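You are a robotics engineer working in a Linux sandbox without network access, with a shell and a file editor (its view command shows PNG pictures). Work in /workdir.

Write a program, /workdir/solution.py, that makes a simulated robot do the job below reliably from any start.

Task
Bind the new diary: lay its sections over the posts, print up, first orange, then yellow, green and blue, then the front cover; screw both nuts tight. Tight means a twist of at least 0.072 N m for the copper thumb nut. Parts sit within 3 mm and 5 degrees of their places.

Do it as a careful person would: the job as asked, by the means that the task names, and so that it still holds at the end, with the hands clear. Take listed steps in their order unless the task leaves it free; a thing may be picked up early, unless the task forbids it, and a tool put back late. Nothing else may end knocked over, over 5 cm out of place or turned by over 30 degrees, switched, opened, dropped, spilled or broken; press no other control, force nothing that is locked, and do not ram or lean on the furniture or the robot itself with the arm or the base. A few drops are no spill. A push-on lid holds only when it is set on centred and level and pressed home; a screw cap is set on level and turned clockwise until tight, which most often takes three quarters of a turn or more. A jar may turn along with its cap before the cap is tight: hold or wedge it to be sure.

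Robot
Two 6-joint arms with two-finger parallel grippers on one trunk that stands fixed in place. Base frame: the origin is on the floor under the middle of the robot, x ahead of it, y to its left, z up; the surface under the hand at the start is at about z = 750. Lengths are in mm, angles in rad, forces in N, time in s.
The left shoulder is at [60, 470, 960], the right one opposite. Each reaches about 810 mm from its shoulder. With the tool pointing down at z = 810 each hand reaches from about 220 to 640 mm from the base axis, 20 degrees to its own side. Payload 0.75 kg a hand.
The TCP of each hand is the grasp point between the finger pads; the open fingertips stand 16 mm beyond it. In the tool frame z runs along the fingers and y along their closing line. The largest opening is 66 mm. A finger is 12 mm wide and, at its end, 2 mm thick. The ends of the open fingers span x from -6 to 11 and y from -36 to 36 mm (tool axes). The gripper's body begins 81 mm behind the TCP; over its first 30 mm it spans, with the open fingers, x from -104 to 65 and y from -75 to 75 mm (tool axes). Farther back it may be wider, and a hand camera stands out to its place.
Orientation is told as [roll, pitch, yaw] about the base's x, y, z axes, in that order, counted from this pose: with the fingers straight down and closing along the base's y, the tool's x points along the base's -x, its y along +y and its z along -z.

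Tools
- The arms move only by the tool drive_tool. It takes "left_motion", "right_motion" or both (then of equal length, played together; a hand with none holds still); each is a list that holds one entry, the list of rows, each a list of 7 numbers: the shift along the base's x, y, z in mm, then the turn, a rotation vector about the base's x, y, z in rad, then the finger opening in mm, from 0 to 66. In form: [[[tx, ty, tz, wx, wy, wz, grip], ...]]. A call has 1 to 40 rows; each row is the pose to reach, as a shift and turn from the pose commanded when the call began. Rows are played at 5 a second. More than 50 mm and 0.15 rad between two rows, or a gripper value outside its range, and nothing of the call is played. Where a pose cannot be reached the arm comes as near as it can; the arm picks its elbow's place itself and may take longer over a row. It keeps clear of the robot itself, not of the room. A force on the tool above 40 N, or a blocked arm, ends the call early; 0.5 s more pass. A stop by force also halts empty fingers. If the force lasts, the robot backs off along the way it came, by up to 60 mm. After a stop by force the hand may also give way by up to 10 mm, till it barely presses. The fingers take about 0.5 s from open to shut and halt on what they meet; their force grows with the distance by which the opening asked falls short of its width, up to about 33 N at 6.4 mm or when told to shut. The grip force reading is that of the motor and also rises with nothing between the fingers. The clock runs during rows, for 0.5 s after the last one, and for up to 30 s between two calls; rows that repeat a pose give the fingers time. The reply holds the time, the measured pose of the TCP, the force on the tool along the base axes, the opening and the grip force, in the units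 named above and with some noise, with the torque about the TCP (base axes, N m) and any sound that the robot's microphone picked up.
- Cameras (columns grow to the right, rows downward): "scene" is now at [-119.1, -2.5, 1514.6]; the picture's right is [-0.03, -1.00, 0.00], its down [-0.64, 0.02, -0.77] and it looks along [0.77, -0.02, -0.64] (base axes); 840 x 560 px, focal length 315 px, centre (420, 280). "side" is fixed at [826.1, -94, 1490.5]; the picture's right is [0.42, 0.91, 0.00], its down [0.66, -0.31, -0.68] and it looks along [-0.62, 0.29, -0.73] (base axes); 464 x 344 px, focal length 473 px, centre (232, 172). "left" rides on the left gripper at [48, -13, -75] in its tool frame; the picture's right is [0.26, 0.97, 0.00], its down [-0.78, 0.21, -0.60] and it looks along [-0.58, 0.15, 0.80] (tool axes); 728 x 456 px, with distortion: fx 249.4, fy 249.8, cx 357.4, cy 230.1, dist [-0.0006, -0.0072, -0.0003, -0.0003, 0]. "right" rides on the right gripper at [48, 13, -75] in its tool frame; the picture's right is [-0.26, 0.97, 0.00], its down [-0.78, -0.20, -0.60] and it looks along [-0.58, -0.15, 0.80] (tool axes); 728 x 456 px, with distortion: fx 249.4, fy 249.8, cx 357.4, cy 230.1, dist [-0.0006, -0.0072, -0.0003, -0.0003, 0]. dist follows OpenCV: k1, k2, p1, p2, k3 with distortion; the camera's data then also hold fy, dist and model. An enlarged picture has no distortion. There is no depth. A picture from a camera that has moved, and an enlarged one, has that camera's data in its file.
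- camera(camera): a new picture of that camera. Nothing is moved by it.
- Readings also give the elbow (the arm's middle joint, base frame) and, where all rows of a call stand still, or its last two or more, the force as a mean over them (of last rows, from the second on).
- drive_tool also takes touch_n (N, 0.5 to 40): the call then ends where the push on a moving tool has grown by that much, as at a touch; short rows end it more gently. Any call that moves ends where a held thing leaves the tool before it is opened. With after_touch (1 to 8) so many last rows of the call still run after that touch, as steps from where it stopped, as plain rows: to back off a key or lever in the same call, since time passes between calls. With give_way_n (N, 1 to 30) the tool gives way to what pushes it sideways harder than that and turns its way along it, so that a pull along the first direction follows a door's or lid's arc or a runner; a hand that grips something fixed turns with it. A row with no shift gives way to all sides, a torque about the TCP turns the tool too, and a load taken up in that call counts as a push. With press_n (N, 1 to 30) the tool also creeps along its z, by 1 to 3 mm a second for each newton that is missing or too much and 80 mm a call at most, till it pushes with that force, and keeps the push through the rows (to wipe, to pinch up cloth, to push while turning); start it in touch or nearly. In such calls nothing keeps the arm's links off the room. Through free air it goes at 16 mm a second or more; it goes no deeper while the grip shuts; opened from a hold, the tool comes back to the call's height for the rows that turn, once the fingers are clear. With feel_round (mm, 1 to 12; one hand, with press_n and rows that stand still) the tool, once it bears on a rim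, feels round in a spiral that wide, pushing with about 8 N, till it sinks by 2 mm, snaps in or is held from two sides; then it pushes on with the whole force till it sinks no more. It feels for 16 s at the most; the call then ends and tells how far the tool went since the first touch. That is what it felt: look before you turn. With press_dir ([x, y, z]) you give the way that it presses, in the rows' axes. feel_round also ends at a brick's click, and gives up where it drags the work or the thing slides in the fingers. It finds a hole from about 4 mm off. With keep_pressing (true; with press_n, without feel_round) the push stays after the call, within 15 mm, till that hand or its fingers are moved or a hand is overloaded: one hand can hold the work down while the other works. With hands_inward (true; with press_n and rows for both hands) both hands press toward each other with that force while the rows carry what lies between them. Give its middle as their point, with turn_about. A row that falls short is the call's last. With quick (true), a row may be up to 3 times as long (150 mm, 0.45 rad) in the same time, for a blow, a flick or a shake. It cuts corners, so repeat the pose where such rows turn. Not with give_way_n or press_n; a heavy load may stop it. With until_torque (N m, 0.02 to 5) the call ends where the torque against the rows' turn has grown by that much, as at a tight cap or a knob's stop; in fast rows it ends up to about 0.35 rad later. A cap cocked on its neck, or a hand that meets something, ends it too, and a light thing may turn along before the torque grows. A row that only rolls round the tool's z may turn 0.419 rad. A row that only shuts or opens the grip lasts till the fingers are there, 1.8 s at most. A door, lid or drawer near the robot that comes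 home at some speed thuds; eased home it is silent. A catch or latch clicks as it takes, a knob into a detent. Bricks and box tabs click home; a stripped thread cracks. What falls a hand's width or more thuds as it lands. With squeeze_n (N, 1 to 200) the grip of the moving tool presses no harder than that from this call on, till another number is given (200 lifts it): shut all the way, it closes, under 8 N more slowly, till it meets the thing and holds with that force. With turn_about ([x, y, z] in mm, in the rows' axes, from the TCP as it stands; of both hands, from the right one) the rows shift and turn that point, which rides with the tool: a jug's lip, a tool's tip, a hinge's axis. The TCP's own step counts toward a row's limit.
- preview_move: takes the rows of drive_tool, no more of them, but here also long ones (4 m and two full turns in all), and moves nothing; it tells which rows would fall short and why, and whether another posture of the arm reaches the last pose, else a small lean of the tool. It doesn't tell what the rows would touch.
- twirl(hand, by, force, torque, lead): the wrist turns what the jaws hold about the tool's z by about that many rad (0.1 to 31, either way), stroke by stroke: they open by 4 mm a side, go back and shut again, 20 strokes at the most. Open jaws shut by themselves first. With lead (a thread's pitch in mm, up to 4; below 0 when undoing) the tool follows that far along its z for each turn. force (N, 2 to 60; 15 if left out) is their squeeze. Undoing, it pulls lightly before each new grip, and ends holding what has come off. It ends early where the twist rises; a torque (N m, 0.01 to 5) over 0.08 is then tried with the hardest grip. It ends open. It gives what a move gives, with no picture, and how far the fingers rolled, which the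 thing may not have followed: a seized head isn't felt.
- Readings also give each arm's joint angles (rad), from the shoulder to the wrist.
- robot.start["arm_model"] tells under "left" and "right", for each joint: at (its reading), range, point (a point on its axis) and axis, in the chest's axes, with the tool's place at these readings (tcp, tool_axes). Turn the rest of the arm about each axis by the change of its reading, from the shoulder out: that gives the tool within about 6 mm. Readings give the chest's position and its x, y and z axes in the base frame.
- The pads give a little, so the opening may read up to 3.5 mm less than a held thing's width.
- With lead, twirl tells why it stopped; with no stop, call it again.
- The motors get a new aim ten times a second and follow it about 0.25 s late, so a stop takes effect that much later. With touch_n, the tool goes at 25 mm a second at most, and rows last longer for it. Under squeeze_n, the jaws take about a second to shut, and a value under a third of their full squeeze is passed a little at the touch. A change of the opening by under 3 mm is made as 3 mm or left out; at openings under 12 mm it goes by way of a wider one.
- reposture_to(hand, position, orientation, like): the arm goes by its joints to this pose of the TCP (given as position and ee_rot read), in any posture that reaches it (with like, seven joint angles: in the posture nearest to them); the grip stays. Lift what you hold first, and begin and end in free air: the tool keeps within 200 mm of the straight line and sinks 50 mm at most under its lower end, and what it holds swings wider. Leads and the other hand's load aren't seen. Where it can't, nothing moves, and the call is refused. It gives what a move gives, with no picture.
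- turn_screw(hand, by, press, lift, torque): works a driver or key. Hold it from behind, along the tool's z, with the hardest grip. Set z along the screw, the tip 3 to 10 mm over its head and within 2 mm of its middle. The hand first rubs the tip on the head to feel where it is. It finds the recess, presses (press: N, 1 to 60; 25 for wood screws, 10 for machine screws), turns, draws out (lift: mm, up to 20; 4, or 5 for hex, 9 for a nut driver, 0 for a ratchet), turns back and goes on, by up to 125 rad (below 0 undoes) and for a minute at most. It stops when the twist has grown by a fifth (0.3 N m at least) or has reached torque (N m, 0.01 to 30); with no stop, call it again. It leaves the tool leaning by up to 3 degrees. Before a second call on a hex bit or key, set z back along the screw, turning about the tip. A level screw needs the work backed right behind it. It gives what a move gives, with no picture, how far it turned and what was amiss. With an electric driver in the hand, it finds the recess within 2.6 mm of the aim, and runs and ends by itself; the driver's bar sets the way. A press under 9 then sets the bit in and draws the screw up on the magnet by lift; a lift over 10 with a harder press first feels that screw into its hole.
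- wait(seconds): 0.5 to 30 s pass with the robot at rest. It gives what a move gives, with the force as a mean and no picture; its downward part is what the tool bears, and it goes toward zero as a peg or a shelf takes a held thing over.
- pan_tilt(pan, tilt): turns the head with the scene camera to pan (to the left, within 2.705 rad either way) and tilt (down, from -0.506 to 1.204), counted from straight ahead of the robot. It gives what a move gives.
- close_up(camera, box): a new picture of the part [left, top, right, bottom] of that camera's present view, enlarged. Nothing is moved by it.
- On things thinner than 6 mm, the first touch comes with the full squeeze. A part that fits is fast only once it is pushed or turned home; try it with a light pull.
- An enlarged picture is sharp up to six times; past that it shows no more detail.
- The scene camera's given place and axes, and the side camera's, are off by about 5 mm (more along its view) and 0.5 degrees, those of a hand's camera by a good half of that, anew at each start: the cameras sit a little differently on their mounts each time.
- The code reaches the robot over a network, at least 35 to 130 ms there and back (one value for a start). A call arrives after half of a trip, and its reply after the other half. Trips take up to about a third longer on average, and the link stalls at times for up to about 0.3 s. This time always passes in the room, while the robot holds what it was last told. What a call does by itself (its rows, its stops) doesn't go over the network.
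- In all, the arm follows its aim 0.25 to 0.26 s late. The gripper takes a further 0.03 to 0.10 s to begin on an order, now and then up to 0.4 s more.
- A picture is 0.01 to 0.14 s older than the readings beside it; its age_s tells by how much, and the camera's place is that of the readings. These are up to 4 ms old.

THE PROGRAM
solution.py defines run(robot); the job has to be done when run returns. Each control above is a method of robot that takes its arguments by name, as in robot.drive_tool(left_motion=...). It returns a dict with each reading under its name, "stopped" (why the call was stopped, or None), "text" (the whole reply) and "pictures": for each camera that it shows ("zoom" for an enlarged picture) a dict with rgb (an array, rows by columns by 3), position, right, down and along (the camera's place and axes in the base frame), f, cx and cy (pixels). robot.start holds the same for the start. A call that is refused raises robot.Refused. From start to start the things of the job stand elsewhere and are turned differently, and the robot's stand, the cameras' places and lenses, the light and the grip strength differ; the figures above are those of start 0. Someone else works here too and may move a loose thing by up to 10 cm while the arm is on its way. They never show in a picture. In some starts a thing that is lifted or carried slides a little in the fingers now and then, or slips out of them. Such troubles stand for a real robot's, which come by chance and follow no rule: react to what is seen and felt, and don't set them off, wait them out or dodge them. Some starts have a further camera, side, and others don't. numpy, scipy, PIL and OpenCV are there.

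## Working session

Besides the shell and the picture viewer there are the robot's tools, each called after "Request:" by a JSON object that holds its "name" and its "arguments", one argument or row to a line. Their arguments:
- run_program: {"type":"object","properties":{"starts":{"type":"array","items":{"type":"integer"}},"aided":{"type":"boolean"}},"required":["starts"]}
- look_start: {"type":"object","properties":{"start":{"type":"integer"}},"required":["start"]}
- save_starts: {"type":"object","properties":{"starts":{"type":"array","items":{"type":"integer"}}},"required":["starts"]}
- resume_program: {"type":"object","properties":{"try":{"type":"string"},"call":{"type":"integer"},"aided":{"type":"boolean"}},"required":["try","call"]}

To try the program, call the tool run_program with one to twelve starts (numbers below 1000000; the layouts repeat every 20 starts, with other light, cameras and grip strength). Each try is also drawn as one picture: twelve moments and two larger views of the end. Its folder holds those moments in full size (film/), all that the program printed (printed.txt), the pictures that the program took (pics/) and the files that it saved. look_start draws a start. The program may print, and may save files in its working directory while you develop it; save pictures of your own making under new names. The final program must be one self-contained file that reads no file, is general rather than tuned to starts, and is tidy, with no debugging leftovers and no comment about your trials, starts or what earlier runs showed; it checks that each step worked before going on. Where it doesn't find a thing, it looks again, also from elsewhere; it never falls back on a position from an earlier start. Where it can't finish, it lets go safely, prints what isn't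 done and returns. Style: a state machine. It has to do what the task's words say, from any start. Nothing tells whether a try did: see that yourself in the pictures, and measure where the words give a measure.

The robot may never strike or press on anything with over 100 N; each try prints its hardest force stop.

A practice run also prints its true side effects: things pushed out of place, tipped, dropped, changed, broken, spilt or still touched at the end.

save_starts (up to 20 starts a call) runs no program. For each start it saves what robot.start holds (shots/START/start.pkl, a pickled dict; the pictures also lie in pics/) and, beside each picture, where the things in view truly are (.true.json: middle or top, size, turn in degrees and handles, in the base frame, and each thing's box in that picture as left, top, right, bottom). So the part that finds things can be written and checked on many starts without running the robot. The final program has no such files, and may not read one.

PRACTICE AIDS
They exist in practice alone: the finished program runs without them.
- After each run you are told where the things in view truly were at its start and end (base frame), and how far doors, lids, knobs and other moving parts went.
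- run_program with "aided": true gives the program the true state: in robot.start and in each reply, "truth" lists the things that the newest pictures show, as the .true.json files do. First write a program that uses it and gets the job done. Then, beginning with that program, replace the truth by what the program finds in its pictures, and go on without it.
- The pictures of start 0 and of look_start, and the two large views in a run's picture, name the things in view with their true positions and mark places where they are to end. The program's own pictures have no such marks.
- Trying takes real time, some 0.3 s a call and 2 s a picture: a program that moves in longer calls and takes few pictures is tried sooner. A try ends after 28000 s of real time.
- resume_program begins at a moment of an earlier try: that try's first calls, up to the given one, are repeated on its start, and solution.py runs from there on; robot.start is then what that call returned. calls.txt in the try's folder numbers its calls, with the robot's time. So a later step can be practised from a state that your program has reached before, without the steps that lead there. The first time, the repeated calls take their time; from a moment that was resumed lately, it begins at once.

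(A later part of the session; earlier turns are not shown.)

Request:
{"name": "resume_program", "arguments": {
  "try": "runs/069_start1022",
  "call": 4
}}

```text
start 1022: the program ran to its end; ended at 279 s after 112 calls; force stops 0; side effects: none; picture: runs/071_start1022/film.png
truly, at the start (base frame, mm): orange diary section middle [391.0, 43.0, 810.0], turned -88.0 degrees; yellow diary section middle [388.0, 157.0, 810.0], turned -88.0 degrees; green diary section middle [392.0, 5.0, 810.0], turned -88.0 degrees; blue diary section middle [389.0, 119.0, 810.0], turned -88.0 degrees; front cover middle [390.0, 81.0, 812.0], turned 92.0 degrees; copper thumb nut middle [371.0, -92.0, 755.0], turned 29.0 degrees; copper thumb nut middle [328.0, -67.0, 755.0], turned -160.0 degrees; back cover middle [405.0, -197.0, 816.0], turned -90.0 degrees; binding cradle middle [405.0, -196.0, 776.0], turned -90.0 degrees; january card middle [574.0, -255.0, 750.0], turned -98.0 degrees; swatch card middle [582.0, -125.0, 750.0], turned -79.0 degrees; letter sorter middle [390.0, 81.0, 770.0], turned -88.0 degrees; red travel brush middle [377.0, 348.0, 811.0], turned -90.0 degrees; rubber stamp middle [610.0, -10.0, 781.0], turned -59.0 degrees; blue travel brush middle [433.0, 348.0, 811.0], turned -90.0 degrees; pencil middle [555.0, -470.0, 754.0], turned -87.0 degrees
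truly, at the end (base frame, mm): orange diary section middle [385.0, 43.0, 810.0], turned -178.0 degrees; yellow diary section middle [388.0, 157.0, 810.0], turned -177.0 degrees; green diary section middle [392.0, 5.0, 810.0], turned -177.0 degrees; blue diary section middle [389.0, 119.0, 810.0], turned -177.0 degrees; front cover middle [390.0, 81.0, 812.0], turned -177.0 degrees; copper thumb nut middle [371.0, -92.0, 755.0], turned 29.0 degrees; copper thumb nut middle [328.0, -67.0, 755.0], turned -160.0 degrees; red travel brush middle [377.0, 348.0, 811.0], turned -90.0 degrees; blue travel brush middle [433.0, 348.0, 811.0], turned -90.0 degrees; mixing dish middle [385.0, 453.0, 748.0], turned -90.0 degrees; brush holder middle [405.0, 348.0, 753.0], turned -90.0 degrees; back cover middle [405.0, -197.0, 816.0], turned -90.0 degrees; steel water pot middle [520.0, 413.0, 757.0], turned -90.0 degrees; pencil middle [555.0, -470.0, 754.0], turned -87.0 degrees; water pot lid middle [520.0, 338.0, 745.0], turned -90.0 degrees; binding cradle middle [405.0, -196.0, 776.0], turned -90.0 degrees
truly, parts that move: ink pad lid turns from 0 (shut) to 175 (open) degrees: -0 at the start, -0 to -0 on the way, -0 at the end; paint tin lid turns from 0 (shut) to 115 (open) degrees: -0 at the start, -0 to -0 on the way, -0 at the end
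```

```bash
cd /workdir && cp tmp/keep/final_v14.py solution.py; grep -v -E '^ *$|__init__' $(ls -d runs/07* | tail -1)/printed.txt | cut -c1-260 | tail -50
```

```text
   fit51 tell_slots [73] q0.00 n0 d [0. 0. 0.] [0. 0. 0.]
   fit52 tell_slots [73] q0.00 n0 d [0. 0. 0.] [0. 0. 0.]
   fit53 tell_slots [73] q0.01 n1 d [-0. -0.  0.] [ 0. -0.  0.]
   fit54 tell_slots [73] q0.00 n0 d [0. 0. 0.] [0. 0. 0.]
   fit55 tell_slots [73] q0.75 n61 d [-0.  -0.1 -0. ] [ 0.1 -0.   0.1]
   fit56 tell_slots [73] q0.35 n45 d [ 1.6 -0.   0.1] [ 0.2  0.  -0. ]
   fit57 tell_slots [73] q0.01 n1 d [ 0.  -3.2 -0. ] [ 3.3  0.  -0.1]
   fit58 tell_slots [73] q0.34 n45 d [-0.3 -0.  -0.1] [-0.   0.   0.1]
   fit59 tell_slots [73] q0.28 n38 d [0.2 0.1 0. ] [0. 0. 0.]
   fit60 tell_slots [73] q0.00 n0 d [0. 0. 0.] [0. 0. 0.]
   fit61 tell_slots [73] q0.00 n0 d [0. 0. 0.] [0. 0. 0.]
   fit62 tell_slots [73] q0.01 n1 d [-0. -0.  0.] [ 0. -0.  0.]
   fit63 tell_slots [73] q0.00 n0 d [0. 0. 0.] [0. 0. 0.]
   fit64 tell_slots [73] q0.37 n30 d [-0.  0. -0.] [ 0.1 -0.  -0.1]
   fit65 tell_slots [73] q0.35 n45 d [ 1.6 -0.   0.1] [ 0.2  0.  -0. ]
   fit66 tell_slots [73] q0.01 n1 d [ 0.  -3.2 -0. ] [ 3.3  0.  -0.1]
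   fit67 tell_slots [73] q0.78 n104 d [0.3 0.3 0.1] [ 0. -0. -0.]
   fit68 tell_slots [73] q0.28 n38 d [0.2 0.1 0. ] [0. 0. 0.]
   fit69 tell_slots [73] q0.00 n0 d [0. 0. 0.] [0. 0. 0.]
   fit70 tell_slots [73] q0.00 n0 d [0. 0. 0.] [0. 0. 0.]
   fit71 tell_slots [73] q0.10 n6 d [ 1.6 -0.4  0.2] [0.4 0.  0.1]
   fit72 tell_slots [73] q0.07 n6 d [-0.   0.5 -0. ] [-0.5  0.   0.1]
   fit73 tell_slots [73] q0.80 n37 d [ 0.4 -0.1  0. ] [0.2 0.  0.1]
   fit74 tell_slots [73] q0.59 n74 d [ 1.  -0.3  0.1] [ 0.   0.  -0.3]
   fit75 tell_slots [73] q0.68 n89 d [0.1 0.1 0. ] [0.1 0.  0. ]
   fit76 tell_slots [73] q0.71 n97 d [-0.4 -0.6 -0. ] [ 0. -0. -0.]
   fit77 tell_slots [73] q0.75 n103 d [ 0.3 -0.3  0.1] [ 0.4 -0.1  0.1]
   fit78 tell_slots [73] q0.13 n17 d [ 0.5 -0.5  0.2] [ 1.1  0.  -0.8]
   fit79 tell_slots [73] q0.01 n0 d [0.1 0.3 0. ] [-0.3  0.  -0. ]
   fit80 find_sorter [73] q0.81 n962 d [-0.9  0.1  1.7] [0.1 0.2 0. ]
   fit81 fetch [73] q0.66 n144 d [-1.2 -0.  -0.1] [ 0. -0. -0.]
   fit82 fetch [76] q0.49 n79 d [-0.  1. -0.] [0.3 0.  0.3]
   fit83 fetch [76] q0.54 n80 d [-0.3  1.1 -1.3] [ 0.5 -0.1  0.3]
   [77] settle left [0.89 0.74 0.31] calls 0 Fz 1.6
   [77] settled left p [298.2  41.3 876.8] err [0.9 0.7 0.3] [-0.   0.2 -0. ] F [-1.9  7.3  1.6] T [0.1  0.03 0.08] gap 26.0 0.0
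   [77] aim-read [ 2.8 -5.3  7.8] extra [0. 0. 0. 0. 0. 0. 0.] q [ 1.37  0.52  0.    1.71 -0.98  1.03  2.01]
   [78] settle left [-0.01  0.16  0.66] calls 0 Fz 2.1
   [78] settled left p [324.8  41.9 854. ] err [-0.   0.2  0.7] [0.  0.1 0.2] F [-3.3  7.1  2.1] T [0.16 0.05 0.07] gap 26.0 0.0
   [78] aim-read [ 4.  -4.8  7.6] extra [0. 0. 0. 0. 0. 0. 0.] q [ 1.31  0.58  0.    1.69 -1.03  0.97  2.03]
   [79] grasp left 4.1 23.2
== [81] hand_over t=210
   fit84 hand_over [83] q0.76 n221 d [-0.3 -1.9 -3.7] [ 0.4  0.5 -0.1]
   fit85 hand_over [86] q0.80 n121 d [-1.5  0.1  0. ] [-0.  -0.2 -0.3]
   [103] settle right [ -12.58 -152.7  -139.04] calls 16 Fz -0.6
   [103] settled right p [ 305.2 -218.5  894.8] err [0. 0. 0.] [0. 0. 0.] F [ 5.3  4.4 -0.6] T [ 0.05  0.07 -0.01] gap 26.0 0.1
   [103] aim-read [-1.4 28.5 30.6] extra [ 12.   -15.19   0.   -25.    40.    15.47 -11.38] q [ 0.89  0.19  0.    1.91 -0.16  1.16 -0.66]
HAND_OVER: the right hand is held back
== [103] finish t=247
Not done: the orange section is not on the posts; the yellow section is not on the posts; the green section is not on the posts; the blue section is not on the posts; the front cover is not on the posts; the near nut is not on its post; the far nut is not on i
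   memory 330 cpu 41 real 238
```

```bash
cd /workdir; ls; wc -l src/*.py solution.py; cat tools/mk.sh
```

```text
__pycache__
pics
runs
shots
solution.py
src
start0
tmp
tools
   137 src/a_kin.py
   277 src/b_arm.py
   272 src/c_cam.py
    89 src/d_shapes.py
   300 src/e_rig.py
   881 src/f_job.py
   127 src/x_debug.py
    15 src/x_util.py
  1956 solution.py
  4054 total
#!/bin/sh
cd /workdir; cat src/a_kin.py src/b_arm.py src/c_cam.py src/d_shapes.py src/e_rig.py "$@" > solution.py; python3 -m py_compile solution.py
```

```bash
cd /workdir; sed -n 1,420p src/f_job.py
```

```text
# ---------------------------------------------------------------- grasps

def direction(degrees):
    return np.array([np.cos(np.radians(degrees)), np.sin(np.radians(degrees)), 0])


# Tool poses in a part's frame: the left hand takes a corner, the right hand the fore edge.
LEFT_GRASP = frame(-Z, direction(140), [63, -41, 0])
RIGHT_GRASP = frame(Z, direction(68), [-20, -44, 0])
HAND_OVER_POSE = Pose(np.c_[Y, -Z, -X], [320, -30, 962])
CRADLE_GRASP, CRADLE_WALL = frame(X, Y - Z, [-74.5, -67, -20]), 28.0

# Rough joint angles that select the arm's posture.
LEFT_AT_SORTER = np.array([1.5, 0.2, 0, 1.8, -0.9, 1.2, 1.8])
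LEFT_AT_HAND_OVER = np.array([0.8, 0.2, 0, 1.8, 0.9, 0.7, -1.3])
RIGHT_AT_HAND_OVER = np.array([0.9, 0.2, 0, 1.5, 0.3, 1.2, -0.7])
RIGHT_AT_CRADLE = np.array([0.6, 0.4, 0, 2.0, 2.4, 1.2, -1.4])

NUT_OPENING = 34.0
RELAY_SPOTS = [*((x, y, -CRADLE_HEIGHT) for x in range(-80, 101, 15) for y in range(100, 180, 15)),
               *((x, -160, -CRADLE_HEIGHT) for x in (10, 35, 60))]
ALL_YAWS = range(0, 360, 10)
TILTS = range(-48, 41, 4)    # degrees that the hand can lean with its finger tips on the desk


@cache
def hand_points(opening):
    return np.vstack([a + share * (b - a) for solid in hand_solids(opening)
                      for a, b in solid.corners[solid.edges[:, 2:]] for share in np.linspace(0, 1, 9)])


def nut_grasp(tilt):
    """Tool pose in a nut's frame, leaning by so many degrees, with the finger tips level with the underside."""
    axes = rot(Y * np.radians(tilt)) @ TOOL_DOWN
    tool = Pose(axes, 7 * Z - (2.5 if tilt else 0.0) * axes[:, 0])
    return tool.advanced(-tool([[-5, 0, 16], [10, 0, 16]])[:, 2].min() / axes[2, 2])


def clearance(points, obstacles):
    """A lower bound on the distance of the points from the obstacles."""
    return min((pose.inv()(points) @ solid.planes[:, :3].T + solid.planes[:, 3]).max(1).min()
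               for solids, pose in obstacles for solid in solids)


def roomiest_grasp(arm, place, tilt, obstacles, yaws=ALL_YAWS):
    """The tool pose round a nut at the place that leaves the hand most room, or None."""
    tools = [flat_pose(place, yaw) @ nut_grasp(tilt) for yaw in yaws]
    rated = [(min(clearance(tool(hand_points(NUT_OPENING)), obstacles), 25), tool)
             for tool in tools if not arm.overreach(tool, 3).any()]
    rated.sort(key=lambda entry: (-entry[0], entry[1].R[0] @ [1, 0, -3]))
    return first(tool for room, tool in rated if room > 3 and unstrained(arm.upright(tool)))


def ways_to_pass(axis):
    """Yaws and lean for taking up a nut with this axis, and the lean for setting it down; the best come first.

    A change of lean gives a tumbled nut a quarter turn towards upright.
    """
    least_first = sorted(TILTS, key=abs)
    if axis[2] > 0.5:
        return [(ALL_YAWS, tilt, tilt) for tilt in least_first]
    if axis[2] < -0.5:
        return [(ALL_YAWS, tilt, TILTS[0] if tilt > 26 else tilt) for tilt in (*TILTS[:-5:-1], *least_first)]
    yaw = np.degrees(np.arctan2(axis[1], axis[0]))
    crosswise = [yaw + quarter + slack for quarter in range(0, 360, 90) for slack in (0, -15, 15)]
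    return [([yaw], tilt, TILTS[0]) for tilt in TILTS[-3::-1]] + [(crosswise, tilt, tilt) for tilt in least_first]


def unstrained(q):
    return q is not None and abs(q[6]) < 2.8


def offering(arm, grasp):
    """Joints at which the left arm, with this grasp, holds a part out to the right hand; or None."""
    seed = np.r_[LEFT_AT_HAND_OVER[:6], LEFT_AT_HAND_OVER[6] + np.pi * (grasp.R[2, 1] > 0)]
    postures = (arm.solve(HAND_OVER_POSE.shifted(lift * Z) @ grasp, seed) for lift in (0, 30, 60))
    return first(q for q in postures if q is not None and arm.lowest(q) > FREE_AIR)


def edge_grasp(rig, part, pose, obstacles):
    """How a toppled part can be taken by an edge: arm, joints to set out from, grasp, tool pose and opening.

    Where the part lies too low for a square grasp, the fingers come at a slant, and it rights itself when lifted.
    """
    at_head = [frame(side * Z, direction(angle), [part.half[0] - 9, y, 0])
               for angle in (155, 140, 170, 125, 185) for y in range(-42, 43, 7) for side in (-1, 1)]
    grasps = [(rig.left, grasp) for grasp in at_head if offering(rig.left, grasp) is not None
              and clearance(grasp(hand_points(26)), [(hand_solids(26), RIGHT_GRASP)]) > 14]
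    grasps.append((rig.right, RIGHT_GRASP))
    for slant in np.radians(sorted(range(-56, 57, 8), key=abs)):
        opening = 16 + 22 * np.tan(abs(slant))
        closing = np.unique(np.vstack([hand_points(gap) for gap in np.arange(opening, part.thickness, -8)]), axis=0)
        tools = [pose @ grasp @ Pose(rot(X * slant)) for _, grasp in grasps]
        rooms = np.array([min(clearance(tool(closing), obstacles), 6) for tool in tools])
        for index in np.argsort(-rooms, kind="stable")[:np.sum(rooms > 2)]:
            (arm, grasp), tool, ready = grasps[index], tools[index], tools[index].advanced(-45)
            q = arm.setting_out(arm.raised(ready, 130), ready, tool, arm.raised(tool, 100), arm.raised(tool, 200))
            if q is not None:
                return arm, q, grasp, tool, opening
    raise Trouble(f"no hand can get at {part.name}")


# ---------------------------------------------------------------- the job

TIGHT = 0.072           # N m
TWIST_DOUBT = 0.04      # N m by which a twist measured at the motor may be off
STROKE = 0.75 * np.pi   # the wrist rolls from -STROKE to STROKE, so each grip lies across the one before
FIRST_TURN = 0.6        # rad, enough for the thread to catch
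SEAT = POSTS[0, 2] - 1.2
COVER_PRINT = patch(70, 29, 0.7) + [0, 19, STACK_HEIGHT]
POST_VIEW = 36.0        # from this height over a post the hand sees its tip past a held nut
ROLLING_RANGE = 220.0   # how far beyond the work area a lost nut is looked for
MOST_STEPS, MOST_SETBACKS = 150, 12


class State(Enum):
    SURVEY = auto()
    CALIBRATE = auto()
    CHOOSE = auto()
    FETCH = auto()
    RETRIEVE = auto()
    HAND_OVER = auto()
    THREAD = auto()
    LOWER = auto()
    CHECK_PART = auto()
    PRESS_DOWN = auto()
    SLIDE_CRADLE = auto()
    FIND_NUT = auto()
    PICK_NUT = auto()
    PASS_NUT = auto()
    SET_NUT = auto()
    RUN_DOWN = auto()
    RETURN_TO_NUT = auto()
    TIGHTEN = auto()
    RECOVER = auto()
    FINISH = auto()


class Binder:
    """The state machine; each state is a method of the same name that returns the next state."""

    def __init__(self, robot):
        self.rig = Rig(robot)
        self.left, self.right = self.rig.arms
        self.cradle = self.sorter = None     # poses on the desk
        self.slots = {}                      # by part: where it stands in the sorter
        self.calibrated = False
        self.held = None                     # pose of the carried thing in the tool's frame
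        self.lost_at = None                  # pose at which the present part slipped out of a hand
        self.presses = 0                     # how often the present part has been pushed down its posts
        self.laid = []                       # poses of the parts on the posts, in the cradle's frame
        self.loose_nuts, self.relay = [], None
        self.post = None                     # number of the post that is being worked on
        self.screwed, self.twists = {}, {}   # by post: height of the nut's underside, twist that it has borne
        self.floors = {}                     # by post: height of the hand when its finger tips touch the cover
        self.idle_twists = []                # what the wrist's motor gives when it turns freely
        self.slide, self.slid = np.zeros(3), np.zeros(3)
        self.failed = []

    def run(self, state=State.SURVEY):
        for _ in range(MOST_STEPS):
            if state is State.FINISH or len(self.failed) > MOST_SETBACKS or self.failed[-3:] == [State.FIND_NUT] * 3:
                break
            try:
                state = getattr(self, state.name.lower())()
            except (Trouble, ValueError) as trouble:    # a picture that shows nothing leaves the sums without data
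                print(f"{state.name}: {trouble}")
                self.failed.append(state)
                state = State.RECOVER
        self.finish()

    # ---- what is known

    @property
    def part(self):
        return PARTS[len(self.laid)]

    @property
    def table(self):
        return self.cradle.p[2] - CRADLE_HEIGHT if self.cradle else TABLE

    @property
    def stack_top(self):
        return sum(part.thickness for part in PARTS[:len(self.laid)])

    def on_post(self, post, height):
        return self.cradle([*POSTS[post, :2], height])

    def arm_bodies(self):
        return self.left.bodies() + self.right.bodies()

    def stack(self):
        return ([(part.solids, self.cradle @ pose) for part, pose in zip(PARTS, self.laid)]
                + [(NUT, Pose(None, self.on_post(post, height))) for post, height in self.screwed.items()])

    def rest_of_sorter(self):
        return filled_sorter({part: self.slots[part] for part in PARTS[len(self.laid) + 1:]}), self.sorter

    def surroundings(self):
        return [(CRADLE, self.cradle), (SORTER, self.sorter), *self.stack(), *self.arm_bodies()]

    def place_of(self, nut):
        """The point of the desk, or of the cover, under a nut's middle."""
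        middle, cover = nut(Z * NUT_HEIGHT / 2), self.cradle.p[2] + STACK_HEIGHT
        on_book = middle[2] > cover and np.all(np.abs(self.cradle.inv()(middle))[:2] < PARTS[-1].half[:2])
        return np.r_[middle[:2], cover if on_book else self.table]

    def put_cradle(self, pose):
        self.cradle = flat_pose([*pose.p[:2], self.table + CRADLE_HEIGHT], np.degrees(rotvec(pose.R)[2]))

    # ---- looking

    def park(self, *arms):
        for arm in arms:
            rest = arm.upright(Pose(TOOL_DOWN, [270, 440 * np.sign(arm.kin.shoulder[1]), 1030]))
            if np.abs(rest - arm.wish).max() > 0.1:
                arm.rise()
                arm.swing(rest)

    def overlook(self, arm, target, distance, margin, steepest=90):
        """A view of the target from a hand, as steep as the arm can manage; None if it is out of reach."""
        bearing = np.degrees(np.arctan2(*(target - arm.kin.shoulder)[1::-1]))
        q = first(camera_posture(arm, target, bearing, elevation, distance + farther)
                  for elevation in range(steepest, 40, -5) for farther in (0, 40, 80))
        if q is None or not arm.grip:
            return None
        arm.grip = 66
        arm.swing(q)
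        return self.rig.look(target, arm, margin)

    def desk_views(self, border=20):
        """The desk as the head sees it, and then, for as long as more is asked for, as the hands see it.

        The hands look at the far side at a slant, which keeps them clear of tall things that stand there.
        """
        self.park(self.right, self.left)
        corners = np.array([DESK.min(0), DESK.max(0), DESK.min(0) * [1, -1, 1]]) + Z * TABLE
        yield self.rig.look(corners, margin=20 + border)
        for arm, other, side in ((self.right, self.left, -1), (self.left, self.right, 1)):
            for x, y, steepest in ((300, 60, 90), (480, 60, 50), (500, 250, 55), (300, 250, 90), (380, 480, 75)):
                self.park(other)
                view = self.overlook(arm, np.array([x, side * y, self.table]), 330, 150, steepest)
                if view:
                    yield view

    def find_cradle(self):
        for view in self.desk_views():
            around = self.arm_bodies()
            fit = max((Fit([view], CRADLE, guess, on_desk(8, 4),
                           around + [(part.solids, guess @ pose) for part, pose in zip(PARTS, self.laid)])
                       for guess in [self.cradle, *cradle_guesses(view, self.table)] if guess),
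                      key=lambda fit: fit.quality)
            if fit.quality > 0.55:
                self.put_cradle(fit.pose)
                return
        raise Trouble("the cradle was not found")

    def watch_posts(self):
        """Bring the left camera to where it sees the spine from the side."""
        spine = self.cradle(POSTS.mean(0))
        self.left.grip = 66
        self.left.swing(first(camera_posture(self.left, spine, -80, elevation, distance)
                              for elevation in (38, 30) for distance in range(220, 600, 20)))

    def sight_cradle(self, views, part_pose):
        """Note where the cradle stands now, and put the views in line with it."""
        around = self.arm_bodies() + self.stack() + [(self.part.solids, part_pose)]
        self.put_cradle(locate("the cradle", views, CRADLE, self.cradle, on_desk(1, 0.6), around, 0.5))
        for view in views:
            fit = Fit([view], CRADLE, self.cradle, spread(0.7, 0.15), around)
            view.pose = self.cradle @ fit.pose.inv() @ view.pose

    def sight_part(self, guess):
        """The present part's pose, measured against the cradle from the head and from the left hand."""
        rig, part = self.rig, self.part
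        points = np.vstack([guess(part.corners), self.cradle(corners_of(CRADLE))])
        views = [rig.look(points, None, 8), rig.look(points, self.left, 8)]
        self.sight_cradle(views, guess)
        around = self.arm_bodies() + self.stack() + [(CRADLE, self.cradle)]
        return locate(part.name, views, part.solids, guess, spread(2, 2), around)

    def sight_holes(self):
        """Measure how the right hand holds the part; returns its holes' places from the tops of the posts."""
        seen = self.sight_part(self.right.pose @ self.held)
        self.held = self.right.pose.inv() @ seen
        return (self.cradle.inv() @ seen)(self.part.holes) - POSTS

    def sight_nut(self, arm, nut, doubt):
        """How far a nut lies from the pose at which it is expected."""
        view = self.rig.look(nut(5 * Z), arm, 15 + 4 * doubt)
        fit = Fit([view], NUT, nut, spread([doubt, doubt, 0.1], 0), arm.bodies(), spacing=3)
        if fit.quality < 0.22 or fit.support < 8 or np.linalg.norm(fit.pose.p - nut.p) > 9:
            raise Trouble("the nut is not where it was expected")
        return fit.pose.p - nut.p

    def inspect_nut(self, place):
        """The pose of the nut nearest to the place, from a close look by the nearer hand; None if there is none."""
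        arm, other = sorted(self.rig.arms, key=lambda arm: np.linalg.norm(place - arm.kin.shoulder))
        self.park(other)
        view = self.overlook(arm, place, 240, 50)
        blobs = nut_sized_blobs(view, self.table, ROLLING_RANGE) if view else ()
        return first(tumbled_nut(view, blob, self.surroundings())
                     for blob in sorted(blobs, key=lambda blob: np.linalg.norm(blob - place)))

    # ---- getting ready

    def survey(self):
        self.park(self.right, self.left)
        self.rig.prepare_cameras()
        self.find_cradle()
        return State.CALIBRATE

    def calibrate(self):
        """Each hand looks at the cradle from many sides, which shows how far its joints read wrong."""
        rig, cradle = self.rig, self.cradle
        sightings = [Sighting(rig, None, cradle)]
        for arm in rig.arms:
            reach = cradle.p - arm.kin.shoulder
            bearing, side = np.degrees(np.arctan2(reach[1], reach[0])), np.sign(reach[1])
            for turn, elevation, roll in ((0, 75, -100), (-40, 50, -40), (35, 45, 0), (0, 85, 0),
                                          (0, 40, 20), (-35, 65, 70), (30, 60, 110), (0, 75, 150)):
                q = first(camera_posture(arm, cradle.p, bearing + side * turn, elevation - 0.12 * farther,
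                                         230 + farther, side * roll) for farther in range(0, 290, 20))
                if q is not None:
                    arm.swing(q)
                    sightings.append(Sighting(rig, arm, cradle))
            self.park(arm)
        sightings = [sighting for sighting in sightings if sighting.quality > 0.65]
        while all(sum(s.arm is arm for s in sightings) >= count for arm, count in zip((None, *rig.arms), (1, 4, 4))):
            self.cradle, misfits = adjust(rig, cradle, sightings)
            if misfits.max() < 4.5:
                self.calibrated = True
                return State.CHOOSE
            del sightings[misfits.argmax()]
        raise Trouble("the cameras do not agree on the cradle")

    def choose(self):
        """The next piece of work."""
        if len(self.laid) < len(PARTS):
            return State.FETCH
        self.post = first(post for post in (*self.screwed, 1, 0) if post not in self.twists)
        if self.post is None:
            self.slide = -self.slid
            return State.SLIDE_CRADLE if np.linalg.norm(self.slid) > 12 else State.FINISH
        self.find_cradle()    # it may have turned along with a tight nut
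        tool = Pose(None, self.cradle(POSTS[self.post])) @ nut_grasp(0)
        if self.right.overreach(tool, 14).any():
            self.slide = -self.right.overreach(tool, 30)
            return State.SLIDE_CRADLE
        return State.RETURN_TO_NUT if self.post in self.screwed else State.FIND_NUT

    # ---- laying the parts

    def find_sorter(self):
        """Returns a close view of the sorter. Its slots are told apart at first, while all of them are filled."""
        parts = PARTS[len(self.laid):]
        known = {part: y for part, y in self.slots.items() if part in parts}
        for view in self.desk_views():
            guesses = sorter_guesses(view, self.table, parts)
            if known:
                moved = [pose @ Pose(None, Y * (slots[parts[-1]] - known[parts[-1]])) for pose, slots in guesses]
                guesses = [(pose, known) for pose in (self.sorter, *moved)]
            fit, slots = max(((Fit([view], filled_sorter(slots), guess, on_desk(8, 4), self.arm_bodies()), slots)
                              for guess, slots in guesses), key=lambda entry: entry[0].quality)
            if fit.quality > 0.42:
                self.park(self.right, self.left)
                close = self.rig.look(fit.pose(corners_of(filled_sorter(slots))))
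                with suppress(Trouble):
                    pose, slots = (fit.pose, known) if known else tell_slots(close, fit.pose, parts)
                    self.sorter = locate("the sorter", [close], filled_sorter(slots), pose, on_desk(3, 2),
                                         self.arm_bodies())
                    self.slots = slots
                    return close
        raise Trouble("the sorter with the remaining parts was not found")

    def fetch(self):
        """The left hand draws the part out of the sorter."""
        rig, left, part = self.rig, self.left, self.part
        view = self.find_sorter()
        around = [self.rest_of_sorter()]
        standing = locate(part.name, [view], part.solids, self.sorter @ part.in_slot(self.slots[part]),
                          in_sorter(part), around + self.arm_bodies())
        if self.lost_at and abs(standing.R[2, 2]) > 0.26:
            return State.RETRIEVE
        ready = (standing @ LEFT_GRASP).advanced(-45)
        left.grip = 26
        left.swing(left.solve(ready.shifted(Z * 50), LEFT_AT_SORTER))
        left.move(ready, speed=10)
        view = rig.look(standing([[74, -52, 0], [74, 10, 0], [0, -52, 0]]), left)
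        standing = locate(part.name, [view], part.solids, standing, sideways(standing), around + self.arm_bodies(), 0.3)
        self.take_part(left, standing, LEFT_GRASP)
        left.berth = left.wish
        left.rise()
        left.confirm()
        return State.HAND_OVER

    def retrieve(self):
        """Take up a part that has slipped and toppled."""
        rig, part = self.rig, self.part
        middle = np.r_[self.lost_at.p[:2], self.table + 50]
        self.park(self.right, self.left)
        views = [view for view in (rig.look(middle, None, 190), self.overlook(self.left, middle, 330, 190)) if view]
        things = [self.rest_of_sorter(), (CRADLE, self.cradle), *self.stack()]
        pose = fallen_part(views, part, self.lost_at, self.table, things + self.arm_bodies())
        things += [(TRUNK, Pose()), (DESK_TOP, Pose(None, self.table * Z))]
        arm, q, grasp, tool, opening = edge_grasp(rig, part, pose, things)
        self.park(self.left if arm is self.right else self.right)
        arm.grip = opening
        arm.swing(q)
        arm.move(tool.advanced(-45), speed=10)
        self.close_in(arm, tool)
        with suppress(Trouble):    # it sits right only when it has been lifted
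            arm.grasp(part.thickness, part.name)
        self.held, arm.cargo, arm.berth = grasp.inv(), grasp.inv()(part.corners), arm.wish
        arm.rise()
        arm.confirm()
        return State.HAND_OVER if arm is self.left else State.THREAD
```

```bash
cd /workdir; sed -n 420,881p src/f_job.py
```

```text
    def close_in(self, arm, tool):
        arm.move(tool.advanced(-36), speed=8)
        arm.settle(tool.advanced(-36).p, tolerance=2.5)
        arm.move(tool, speed=8)
        arm.settle(tool.p, tolerance=1.0)

    def take_part(self, arm, pose, grasp):
        self.close_in(arm, pose @ grasp)
        arm.grasp(self.part.thickness, self.part.name)
        self.held = arm.pose.inv() @ pose
        arm.cargo = self.held(self.part.corners)

    def hand_over(self):
        """The right hand takes the part by its fore edge, so that it can lay it down print up."""
        rig, left, right, part = self.rig, self.left, self.right, self.part
        left.swing(offering(left, self.held.inv()))
        offered = left.pose @ self.held
        view = rig.look(offered(part.corners))
        offered = locate(part.name, [view], part.solids, offered, in_fingers(offered), self.arm_bodies())
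        ready = (offered @ RIGHT_GRASP).advanced(-45)
        right.grip = 26
        right.swing(right.solve(ready.shifted(-70 * Y), RIGHT_AT_HAND_OVER))
        right.move(ready)
        view = rig.look(offered([[-74, -52, 0], [30, -52, 0], [-20, 50, 0]]), right)
        offered = locate(part.name, [view], part.solids, offered, sideways(offered), self.arm_bodies(), 0.3)
        self.take_part(right, offered, RIGHT_GRASP)
        right.berth = right.solve(self.tool_for_holes_at(POSTS[0, 2]), RIGHT_AT_CRADLE)
        left.release(26)
        left.move(left.goal.advanced(-50), left.goal.advanced(-50).shifted(120 * Y))
        right.confirm()
        return State.THREAD

    def tool_for_holes_at(self, height, lean=0.1):
        """The holes stand on the posts' lines, with the fore edge raised so that the hand clears stack and desk."""
        turn = rot(-X * max(lean, (30 - height) / 171))
        holes = Pose(turn, [0, POSTS[0, 1], height]) @ Pose(None, -self.part.holes.mean(0))
        return self.cradle @ holes @ self.held.inv()

    def thread(self):
        """Bring the holes over the tops of the posts; if they bear on them, lift and try a little aside."""
        right, part, top = self.right, self.part, POSTS[0, 2]
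        right.swing(right.solve(self.tool_for_holes_at(top + 110), RIGHT_AT_CRADLE))
        self.watch_posts()
        self.sight_cradle([self.rig.look(self.cradle(corners_of(CRADLE)), self.left)], right.pose @ self.held)
        right.move(self.tool_for_holes_at(top + 14), speed=10)
        for aside in (0 * X, 0 * X, X, -X, Y, -Y):
            self.sight_holes()
            right.move(self.tool_for_holes_at(top + 4), speed=3)
            right.settle(self.cradle(POSTS.mean(0) + 4 * Z), self.held(part.holes.mean(0)), 1.0, (1, 1, 0.4))
            self.sight_holes()
            right.move(self.tool_for_holes_at(top + 3), speed=3)
            right.sink(self.cradle(POSTS.mean(0) + aside - 5 * Z), self.held(part.holes.mean(0)), 0.5)
            if self.sight_holes()[:, 2].max() < -1.8:
                return State.LOWER
            right.relax()
            right.move(right.goal.shifted(10 * Z), speed=3)
        raise Trouble(f"{part.name} does not go over the posts")

    def lower(self):
        """Slide the part down the posts; the light cover would not drop the last bit, so it is taken right down."""
        right = self.right
        right.relax()
        right.move(self.tool_for_holes_at(self.stack_top + 3, 0.14), speed=1.5)
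        if self.part is PARTS[-1]:
            right.sink(self.cradle([0, POSTS[0, 1], self.stack_top - 2]), self.held(self.part.holes.mean(0)))
            right.relax()
        right.release(self.part.thickness + 6)
        right.move(right.goal.shifted(self.cradle.R @ [-5, -42, 5]), speed=5)
        right.rise()
        return State.CHECK_PART

    def check_part(self):
        part = self.part
        place = Pose(None, [0, POSTS[0, 1] - part.holes[0, 1], self.stack_top + part.half[2]])
        seen = self.sight_part(self.cradle @ place)
        seen = self.cradle.inv() @ seen
        error = place.step_to(seen)
        if np.linalg.norm(error[:2]) < 3 and abs(error[2]) < 3 and np.linalg.norm(error[3:]) < np.radians(5):
            self.laid.append(seen)
            self.lost_at, self.presses = None, 0
            return State.CHOOSE
        if np.linalg.norm(error[:2]) < 8 and error[2] > 0 and self.presses < 2:
            return State.PRESS_DOWN
        raise Trouble(f"{part.name} does not lie in its place")

    def press_down(self):
        """A part that hangs askew on the posts is pushed down between them with the finger tips."""
        right, top = self.right, self.stack_top + self.part.thickness
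        print(f"PRESS_DOWN: {self.part.name} hangs on the posts")
        self.presses += 1
        posts = [(NUT, Pose(None, tip)) for tip in self.cradle(POSTS - NUT_HEIGHT * Z)]
        tool = first(roomiest_grasp(right, self.cradle([0, POSTS[0, 1] - 4, top]), tilt, posts)
                     for tilt in sorted(TILTS, key=abs))
        if tool is None:
            raise Trouble("the right hand cannot get between the posts")
        self.park(self.left)
        right.grip = 14
        self.descend(right, tool, POSTS[0, 2] + self.part.thickness + 6 - top)
        right.sink(tool.p - 4 * Z, tolerance=2.5)
        right.rise()
        self.park(right)
        self.watch_posts()
        return State.CHECK_PART

    # ---- the nuts

    def slide_cradle(self):
        """Draw the cradle nearer when a post is beyond the arm's length, and push it back afterwards."""
        right = self.right
        self.find_cradle()
        before, tool = self.cradle.p, self.cradle @ CRADLE_GRASP
        right.grip = 50
        right.swing(right.upright(tool.advanced(-40).shifted(130 * Z)))
        right.move(tool.advanced(-40), speed=10)
        right.settle(tool.advanced(-40).p, tolerance=2.0)
        right.move(tool, speed=6)
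        right.grasp(CRADLE_WALL, "the cradle")
        right.move(right.goal.shifted(self.slide), speed=3)
        right.release(50)
        right.move(right.goal.advanced(-40), speed=6)
        self.find_cradle()
        self.slid += self.cradle.p - before
        if np.linalg.norm(self.cradle.p - before - self.slide) > 12:
            raise Trouble("the cradle did not slide as planned")
        return State.CHOOSE

    def obstacles(self):
        """What a hand has to keep clear of when it takes the first of the loose nuts."""
        book = [box((-89, 89), (-65, 67), (-CRADLE_HEIGHT, 0), "brown")]
        if self.loose_nuts[0].p[2] < self.cradle.p[2]:
            book.append(box((-77, 77), (-56, 56), (0, STACK_HEIGHT), "navy"))
        nuts = [*self.loose_nuts[1:], *(Pose(None, place) for place in self.cradle(POSTS - 6 * Z))]
        return [(book, self.cradle), ([Solid(corners_of(SORTER), "wood")], self.sorter), (TRUNK, Pose()),
                *((NUT, nut) for nut in nuts)]

    def nut_on_cover(self):
        """The pose of a nut that has dropped onto the cover, or None; only its ribs tell it from the copper print."""
        for x in (-36, 36):
            middle = np.array([x, 0, STACK_HEIGHT])
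            view = self.overlook(self.right, self.cradle(middle), 240, 60)
            points = middle + patch(38, 52, 1.0) + NUT_TOP * Z
            points = points[np.linalg.norm(points[:, None] - POSTS, axis=2).min(1) > 13]
            top = ribbed_top(view, self.cradle(points)) if view else None
            if top is not None:
                return resting_nut(top - NUT_TOP * Z)
        return None

    def find_nut(self):
        """Nuts stand upright on the desk, but after a setback one may have tumbled, and then it needs a close look."""
        border = ROLLING_RANGE if State.FIND_NUT in self.failed else 20
        for view in self.desk_views(border):
            fits = [Fit([view], NUT, resting_nut(place), spread([2, 2, 0.2], 0), self.surroundings(), spacing=2.5)
                    for place in nut_sized_blobs(view, self.table, border)]
            fits.sort(key=lambda fit: (-min(fit.quality, 0.7), np.linalg.norm(fit.pose.p - self.right.kin.shoulder)))
            self.loose_nuts = [fit.pose for fit in fits if fit.quality > (0.2 if self.failed else 0.45)]
            while self.loose_nuts:
                if self.failed:
                    self.loose_nuts[0] = self.inspect_nut(self.loose_nuts[0].p)
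                if self.loose_nuts[0]:
                    return State.PICK_NUT
                del self.loose_nuts[0]
        self.park(self.left)
        self.loose_nuts = [self.nut_on_cover()]
        if not self.loose_nuts[0]:
            raise Trouble("no loose nut was found")
        return State.PICK_NUT

    def plan_pick(self):
        """The arm, its grasp, and where it sets the nut down again unless the right hand can take it upright."""
        nut, obstacles = self.loose_nuts[0], self.obstacles()
        place, axis = self.place_of(nut), nut.R[:, 2]
        tool = axis[2] > 0.5 and roomiest_grasp(self.right, place, 0, obstacles)
        if tool:
            return self.right, tool, None
        brink = (self.cradle(corners_of(CRADLE)) - self.slid)[:, 0].min()    # the desk surely reaches this far
        spots = [spot for spot in self.cradle(RELAY_SPOTS)
                 if spot[0] > brink and clearance([spot + 5 * Z], obstacles) > 32
                 and not self.right.overreach(Pose(TOOL_DOWN, spot), 12).any()
                 and roomiest_grasp(self.right, spot, 0, obstacles)]

        @cache
        def relay(arm, tilt):
            return first(roomiest_grasp(arm, spot, tilt, obstacles)
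                         for spot in sorted(spots, key=lambda spot: np.linalg.norm(spot - arm.kin.shoulder)))

        for yaws, tilt, last_tilt in ways_to_pass(axis):
            for arm in (self.right, self.left):
                tool = roomiest_grasp(arm, place, tilt, obstacles, yaws)
                if tool and relay(arm, last_tilt):
                    return arm, tool, relay(arm, last_tilt)
        raise Trouble("no hand can get at the nut")

    def descend(self, arm, tool, height, seed=None):
        """Come down from free air to the given height above a tool pose."""
        above = arm.raised(tool, FREE_AIR + 25 - tool.p[2])
        arm.swing(arm.upright(above) if seed is None else arm.solve(above, seed))
        arm.move(arm.raised(tool, (above.p[2] - tool.p[2] + height) / 2), arm.raised(tool, height), speed=10)

    def touch_down(self, arm, tool):
        """Feel for the desk with the finger tips, and ease off so that they can slide on it."""
        if abs(arm.sink(tool.p - 8 * Z, tolerance=0.9) - tool.p[2]) > 6:
            raise Trouble(f"the {arm.side} hand does not come down on the desk")
        arm.relax()

    def sight_held_nut(self):
        """The nut's pose in the right hand; a nut that has slid far is to be set back and taken anew."""
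        right, nut = self.right, self.right.pose @ self.held
        right.confirm()
        view = self.rig.look(nut(2 * Z), right, 25)
        fit = Fit([view], NUT, nut, spread([1, 0.5, 3], 0.2, axes=right.pose.R), right.bodies(), 2)
        held = right.pose.inv() @ fit.pose
        if held.p[2] > nut_grasp(0).p[2] + 4.5:
            self.held, self.relay = held, right.true_pose(right.berth)
            raise Trouble("the nut has slid in the fingers")
        return held

    def pick_nut(self):
        arm, tool, self.relay = self.plan_pick()
        self.park(self.left if arm is self.right else self.right)
        arm.grip = NUT_OPENING
        self.descend(arm, tool, 26)
        shift = self.sight_nut(arm, self.loose_nuts[0], 4)
        nut, tool = self.loose_nuts[0].shifted(shift), tool.shifted(shift)
        arm.move(tool.shifted(19 * Z), tool.shifted(6 * Z), speed=5)
        self.touch_down(arm, tool)
        self.held = arm.pose.inv() @ nut
        self.held = self.held.shifted(-Y * self.held(Z * NUT_HEIGHT / 2))
        arm.grasp(NUT_HEIGHT if abs(self.held.R[1, 2]) > 0.7 else NUT_WIDTH, "the nut")
        arm.berth = arm.wish
        arm.rise()
        arm.confirm()
        if self.relay:
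            return State.PASS_NUT
        self.sight_held_nut()
        return State.SET_NUT

    def pass_nut(self):
        """Set the nut down beside the cradle, where the right hand can take it from straight above."""
        arm = self.left if self.left.laden else self.right
        axis = (self.relay @ self.held).R[:, 2]
        lowest = (self.relay @ self.held)(corners_of(NUT))[:, 2].min()
        tool = self.relay.shifted(Z * max(self.table - lowest, 0))
        self.descend(arm, tool, 7)
        self.touch_down(arm, tool)
        place, sure = self.place_of(arm.pose @ self.held), arm.holds and axis[2] > 0.99 and not self.failed
        arm.settle(arm.pose.p + 1.2 * Z, tolerance=0.8, weights=(0.3, 0.3, 1))
        arm.release(NUT_OPENING)
        arm.rise()
        self.loose_nuts[0] = resting_nut(place) if sure else self.inspect_nut(place)
        return State.PICK_NUT if self.loose_nuts[0] else State.FIND_NUT

    def stroke_start(self, height):
        """Joints that hold a nut on the present post with the wrist wound back."""
        q = self.right.upright(Pose(None, self.on_post(self.post, height)) @ nut_grasp(0))
        if q is None:
            raise Trouble("the right arm does not reach the post")
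        return np.r_[q[:6], -STROKE]

    def sight_post(self):
        """Measure where the present post's tip is; returns whether it is in view."""
        tip = Pose(None, self.cradle(POSTS[self.post]))
        views, hand = [self.rig.look(tip.p, self.right, 25)], self.right.bodies()
        fits = (Fit(views, POST_TIP, tip, spread([doubt, doubt, 0.1], 0), hand, 2) for doubt in (2, 5))
        fit = max(fits, key=lambda fit: fit.quality - 0.02 * np.linalg.norm(fit.pose.p - tip.p))
        if fit.quality < 0.3 + 0.02 * np.linalg.norm(fit.pose.p - tip.p):
            return False
        self.put_cradle(self.cradle.shifted(fit.pose.p - tip.p))
        return True

    def set_nut(self):
        """Press the nut lightly onto its post and give it a first turn; if it does not catch, try a little aside."""
        right, q = self.right, self.stroke_start(POSTS[0, 2])
        self.descend(right, right.true_pose(q), POST_VIEW, q)
        lookout = right.goal
        for aside in (0 * X, 0 * X, -1.3 * X, 1.3 * X, -1.3 * Y, 1.3 * Y):
            self.held = self.sight_held_nut()
            if not self.sight_post():
                raise Trouble("the post is not where it was expected")
            underside, target = self.held.p, self.cradle(POSTS[self.post]) + lookout.R @ aside
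            right.move(right.goal.shifted(target + 7 * Z - right.goal(underside)), speed=4)
            right.settle(target + 6 * Z, underside, 1.5)
            self.screwed[self.post] = SEAT
            with suppress(Trouble):
                right.sink(target - 6 * Z, underside, 0.5)
                right.roll(FIRST_TURN - STROKE, 0.12)
                if self.nut_has_caught():
                    return State.RUN_DOWN
            right.roll(-FIRST_TURN / 2 - STROKE, 0.12)
            right.move(right.goal.shifted(8 * Z), lookout, speed=4)
            if right.laden:
                del self.screwed[self.post]
        raise Trouble("the nut does not go onto the post")

    def nut_has_caught(self):
        """Ease the nut off the post and draw it a little towards the fore edge; the book follows if it has caught."""
        rig, right, underside, way = self.rig, self.right, self.held.p, self.cradle.R[:, 1]
        right.confirm()
        right.relax()
        start = right.pose(underside)
        before = rig.look(start, right, 50)
        with suppress(Trouble):
            right.settle(start + 1.2 * Z, underside, 0.7, (0.3, 0.3, 1))
            right.settle(start + 1.2 * Z - 4 * way, underside, 1.2)
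        right.confirm()
        after = rig.look(right.pose(underside), right, 50)
        if drift(before, after, self.cradle(COVER_PRINT), way, [*right.bodies(), (NUT, right.pose @ self.held)]) > 1.6:
            return False
        self.put_cradle(self.cradle.shifted(right.pose(underside) - self.cradle(POSTS[self.post])))
        right.sink(right.pose(underside) - 5 * Z, underside, 1.0)
        return True

    def grip_point(self):
        """Where the hand takes the screwed nut, with the finger tips clear of the cover."""
        return self.on_post(self.post, self.floors.get(self.post, STACK_HEIGHT + 16) + 4)

    def sight_screwed_nut(self):
        nut = Pose(None, self.on_post(self.post, self.screwed[self.post]))
        self.put_cradle(self.cradle.shifted(self.sight_nut(self.right, nut, 2.5)))

    def grip_screwed_nut(self):
        self.sight_screwed_nut()
        right, target = self.right, self.grip_point()
        if right.pose.p[2] > target[2] + 8:
            right.move(Pose(right.goal.R, target + 16 * Z), Pose(right.goal.R, target + 3 * Z), speed=5)
        right.settle(target, tolerance=0.9, weights=(1, 1, 0.7))
        right.grasp(NUT_WIDTH, "the nut")
        right.relax(7.0)    # the least pull would lift the book out of the cradle

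    def wind_back(self):
        """Let go of the screwed nut and turn the open hand back for the next stroke."""
        right = self.right
        right.release(NUT_OPENING)
        if self.post not in self.floors:
            floor = right.sink(self.grip_point() - 9 * Z, tolerance=1.5) - self.cradle.p[2]
            self.floors[self.post] = np.clip(floor, STACK_HEIGHT + 14, STACK_HEIGHT + 19)
            right.relax()
        right.settle(self.grip_point(), tolerance=1.5, weights=(0.5, 0.5, 1))
        right.relax()
        right.roll(-STROKE, 0.4)

    def return_to_nut(self):
        """Go on with a nut that was left on its post, unless the post turns out to be bare."""
        q = self.stroke_start(STACK_HEIGHT)
        self.right.grip = NUT_OPENING
        self.descend(self.right, self.right.true_pose(q), 28, q)
        with suppress(Trouble):
            self.sight_screwed_nut()
            return State.TIGHTEN
        if not self.sight_post():
            raise Trouble("neither the nut nor its post is in view")
        del self.screwed[self.post]
        return State.FIND_NUT

    def count_turn(self, angle):
        self.screwed[self.post] = max(self.screwed[self.post] - PITCH * angle / (2 * np.pi), STACK_HEIGHT)

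    def run_down(self):
        """Turn the nut stroke by stroke until it resists; that may slacken the other nut, which is tried again."""
        right, post, snags = self.right, self.post, 0
        self.twists, right.berth = {}, None
        for _ in range(18):
            before = right.joints[6]
            ran_free = right.roll(STROKE, 0.14, until_torque=TIGHT * (1 + snags / 3))
            self.count_turn(right.joints[6] - before)
            if ran_free:
                self.idle_twists.append(right.read("torque")[2])
            snagged = not ran_free and self.screwed[post] > STACK_HEIGHT + PITCH / 4 and snags < 3
            if snagged:
                snags += 1
                self.floors.pop(post, None)
            self.wind_back()
            if not ran_free and not snagged:
                return State.TIGHTEN
            self.grip_screwed_nut()
        raise Trouble("the nut does not run down its post")

    def tighten(self):
        """Turn the nut on in small steps until its twist, less that of the idle wrist, is surely enough."""
        right = self.right
        self.idle_twists.append(right.twist_after(0.25))
        idle = max(self.idle_twists[-1], np.median(self.idle_twists))
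        self.grip_screwed_nut()
        for turn in (0.16, *[0.08] * 6):
            twist = right.twist_after(turn) - idle
            self.count_turn(turn)
            if twist > TIGHT + TWIST_DOUBT:
                self.twists[self.post] = twist
                right.release(NUT_OPENING)
                right.rise()
                return State.CHOOSE
        self.wind_back()
        self.grip_screwed_nut()
        return State.RUN_DOWN

    # ---- setbacks and the end

    def withdraw(self, arm):
        """Open the hand a little, draw it off whatever it is near and lift it."""
        arm.release(arm.grip or min(66.0, max(arm.gap + 10, 14.0)))
        if arm.goal.R[2, 2] > -0.9:
            with suppress(Trouble):
                arm.move(arm.goal.advanced(-40), speed=5)
        arm.rise()

    def recover(self):
        """Get the hands into free air and go on from what they hold."""
        left, right = self.left, self.right
        laying, lost_before = len(self.laid) < len(PARTS), self.lost_at is not None
        carrier = first(arm for arm in self.rig.arms if arm.berth is not None and arm.laden)
        for arm in (right, left):
            if arm is not carrier:
                self.lost_at = arm.pose @ self.held if len(arm.cargo) else self.lost_at
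                self.withdraw(arm)
                self.park(arm)
        if not self.calibrated:
            return State.SURVEY
        if carrier is left:
            left.rise()
            return State.HAND_OVER if laying else State.PASS_NUT
        if carrier is right and not laying:
            if not self.relay and (not right.holds or self.failed.count(State.SET_NUT) % 2 == 0):
                self.relay = right.true_pose(right.berth)
            if self.relay:
                right.rise()
                return State.PASS_NUT
        self.find_cradle()
        if carrier is right:
            return State.THREAD if laying else State.SET_NUT
        looked_twice = self.failed[-2:] == [State.CHECK_PART] * 2
        if self.failed[-1] in (State.THREAD, State.LOWER, State.CHECK_PART, State.PRESS_DOWN) and not looked_twice:
            self.watch_posts()
            return State.CHECK_PART
        return State.RETRIEVE if lost_before and self.failed[-1] is State.FETCH else State.CHOOSE

    def finish(self):
        """Set down whatever is still held, clear the hands and say how the job stands."""
        for arm in (self.right, self.left):
            if arm.berth is not None:
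                with suppress(Trouble):
                    arm.rise()
                    arm.swing(arm.solve(arm.raised(arm.true_pose(arm.berth), 130), arm.berth))
                    arm.move(arm.true_pose(arm.berth).shifted(2 * Z), speed=5)
            with suppress(Trouble):
                if arm.lowest(arm.wish) < FREE_AIR - 10 or not arm.grip:
                    self.withdraw(arm)
                self.park(arm)
        if np.linalg.norm(self.slid) > 25:
            self.slide = -self.slid
            with suppress(Trouble):
                self.slide_cradle()
        undone = [f"{part.name} is not on the posts" for part in PARTS[len(self.laid):]]
        undone += [f"the {name} nut is not {'tight' if post in self.screwed else 'on its post'}"
                   for post, name in enumerate(("near", "far")) if post not in self.twists]
        if undone:
            print("Not done: " + "; ".join(undone) + ".")
        else:
            print("The diary is bound; the nuts bear {:.2f} and {:.2f} N m.".format(*self.twists.values()))


def run(robot):
    Binder(robot).run()
```

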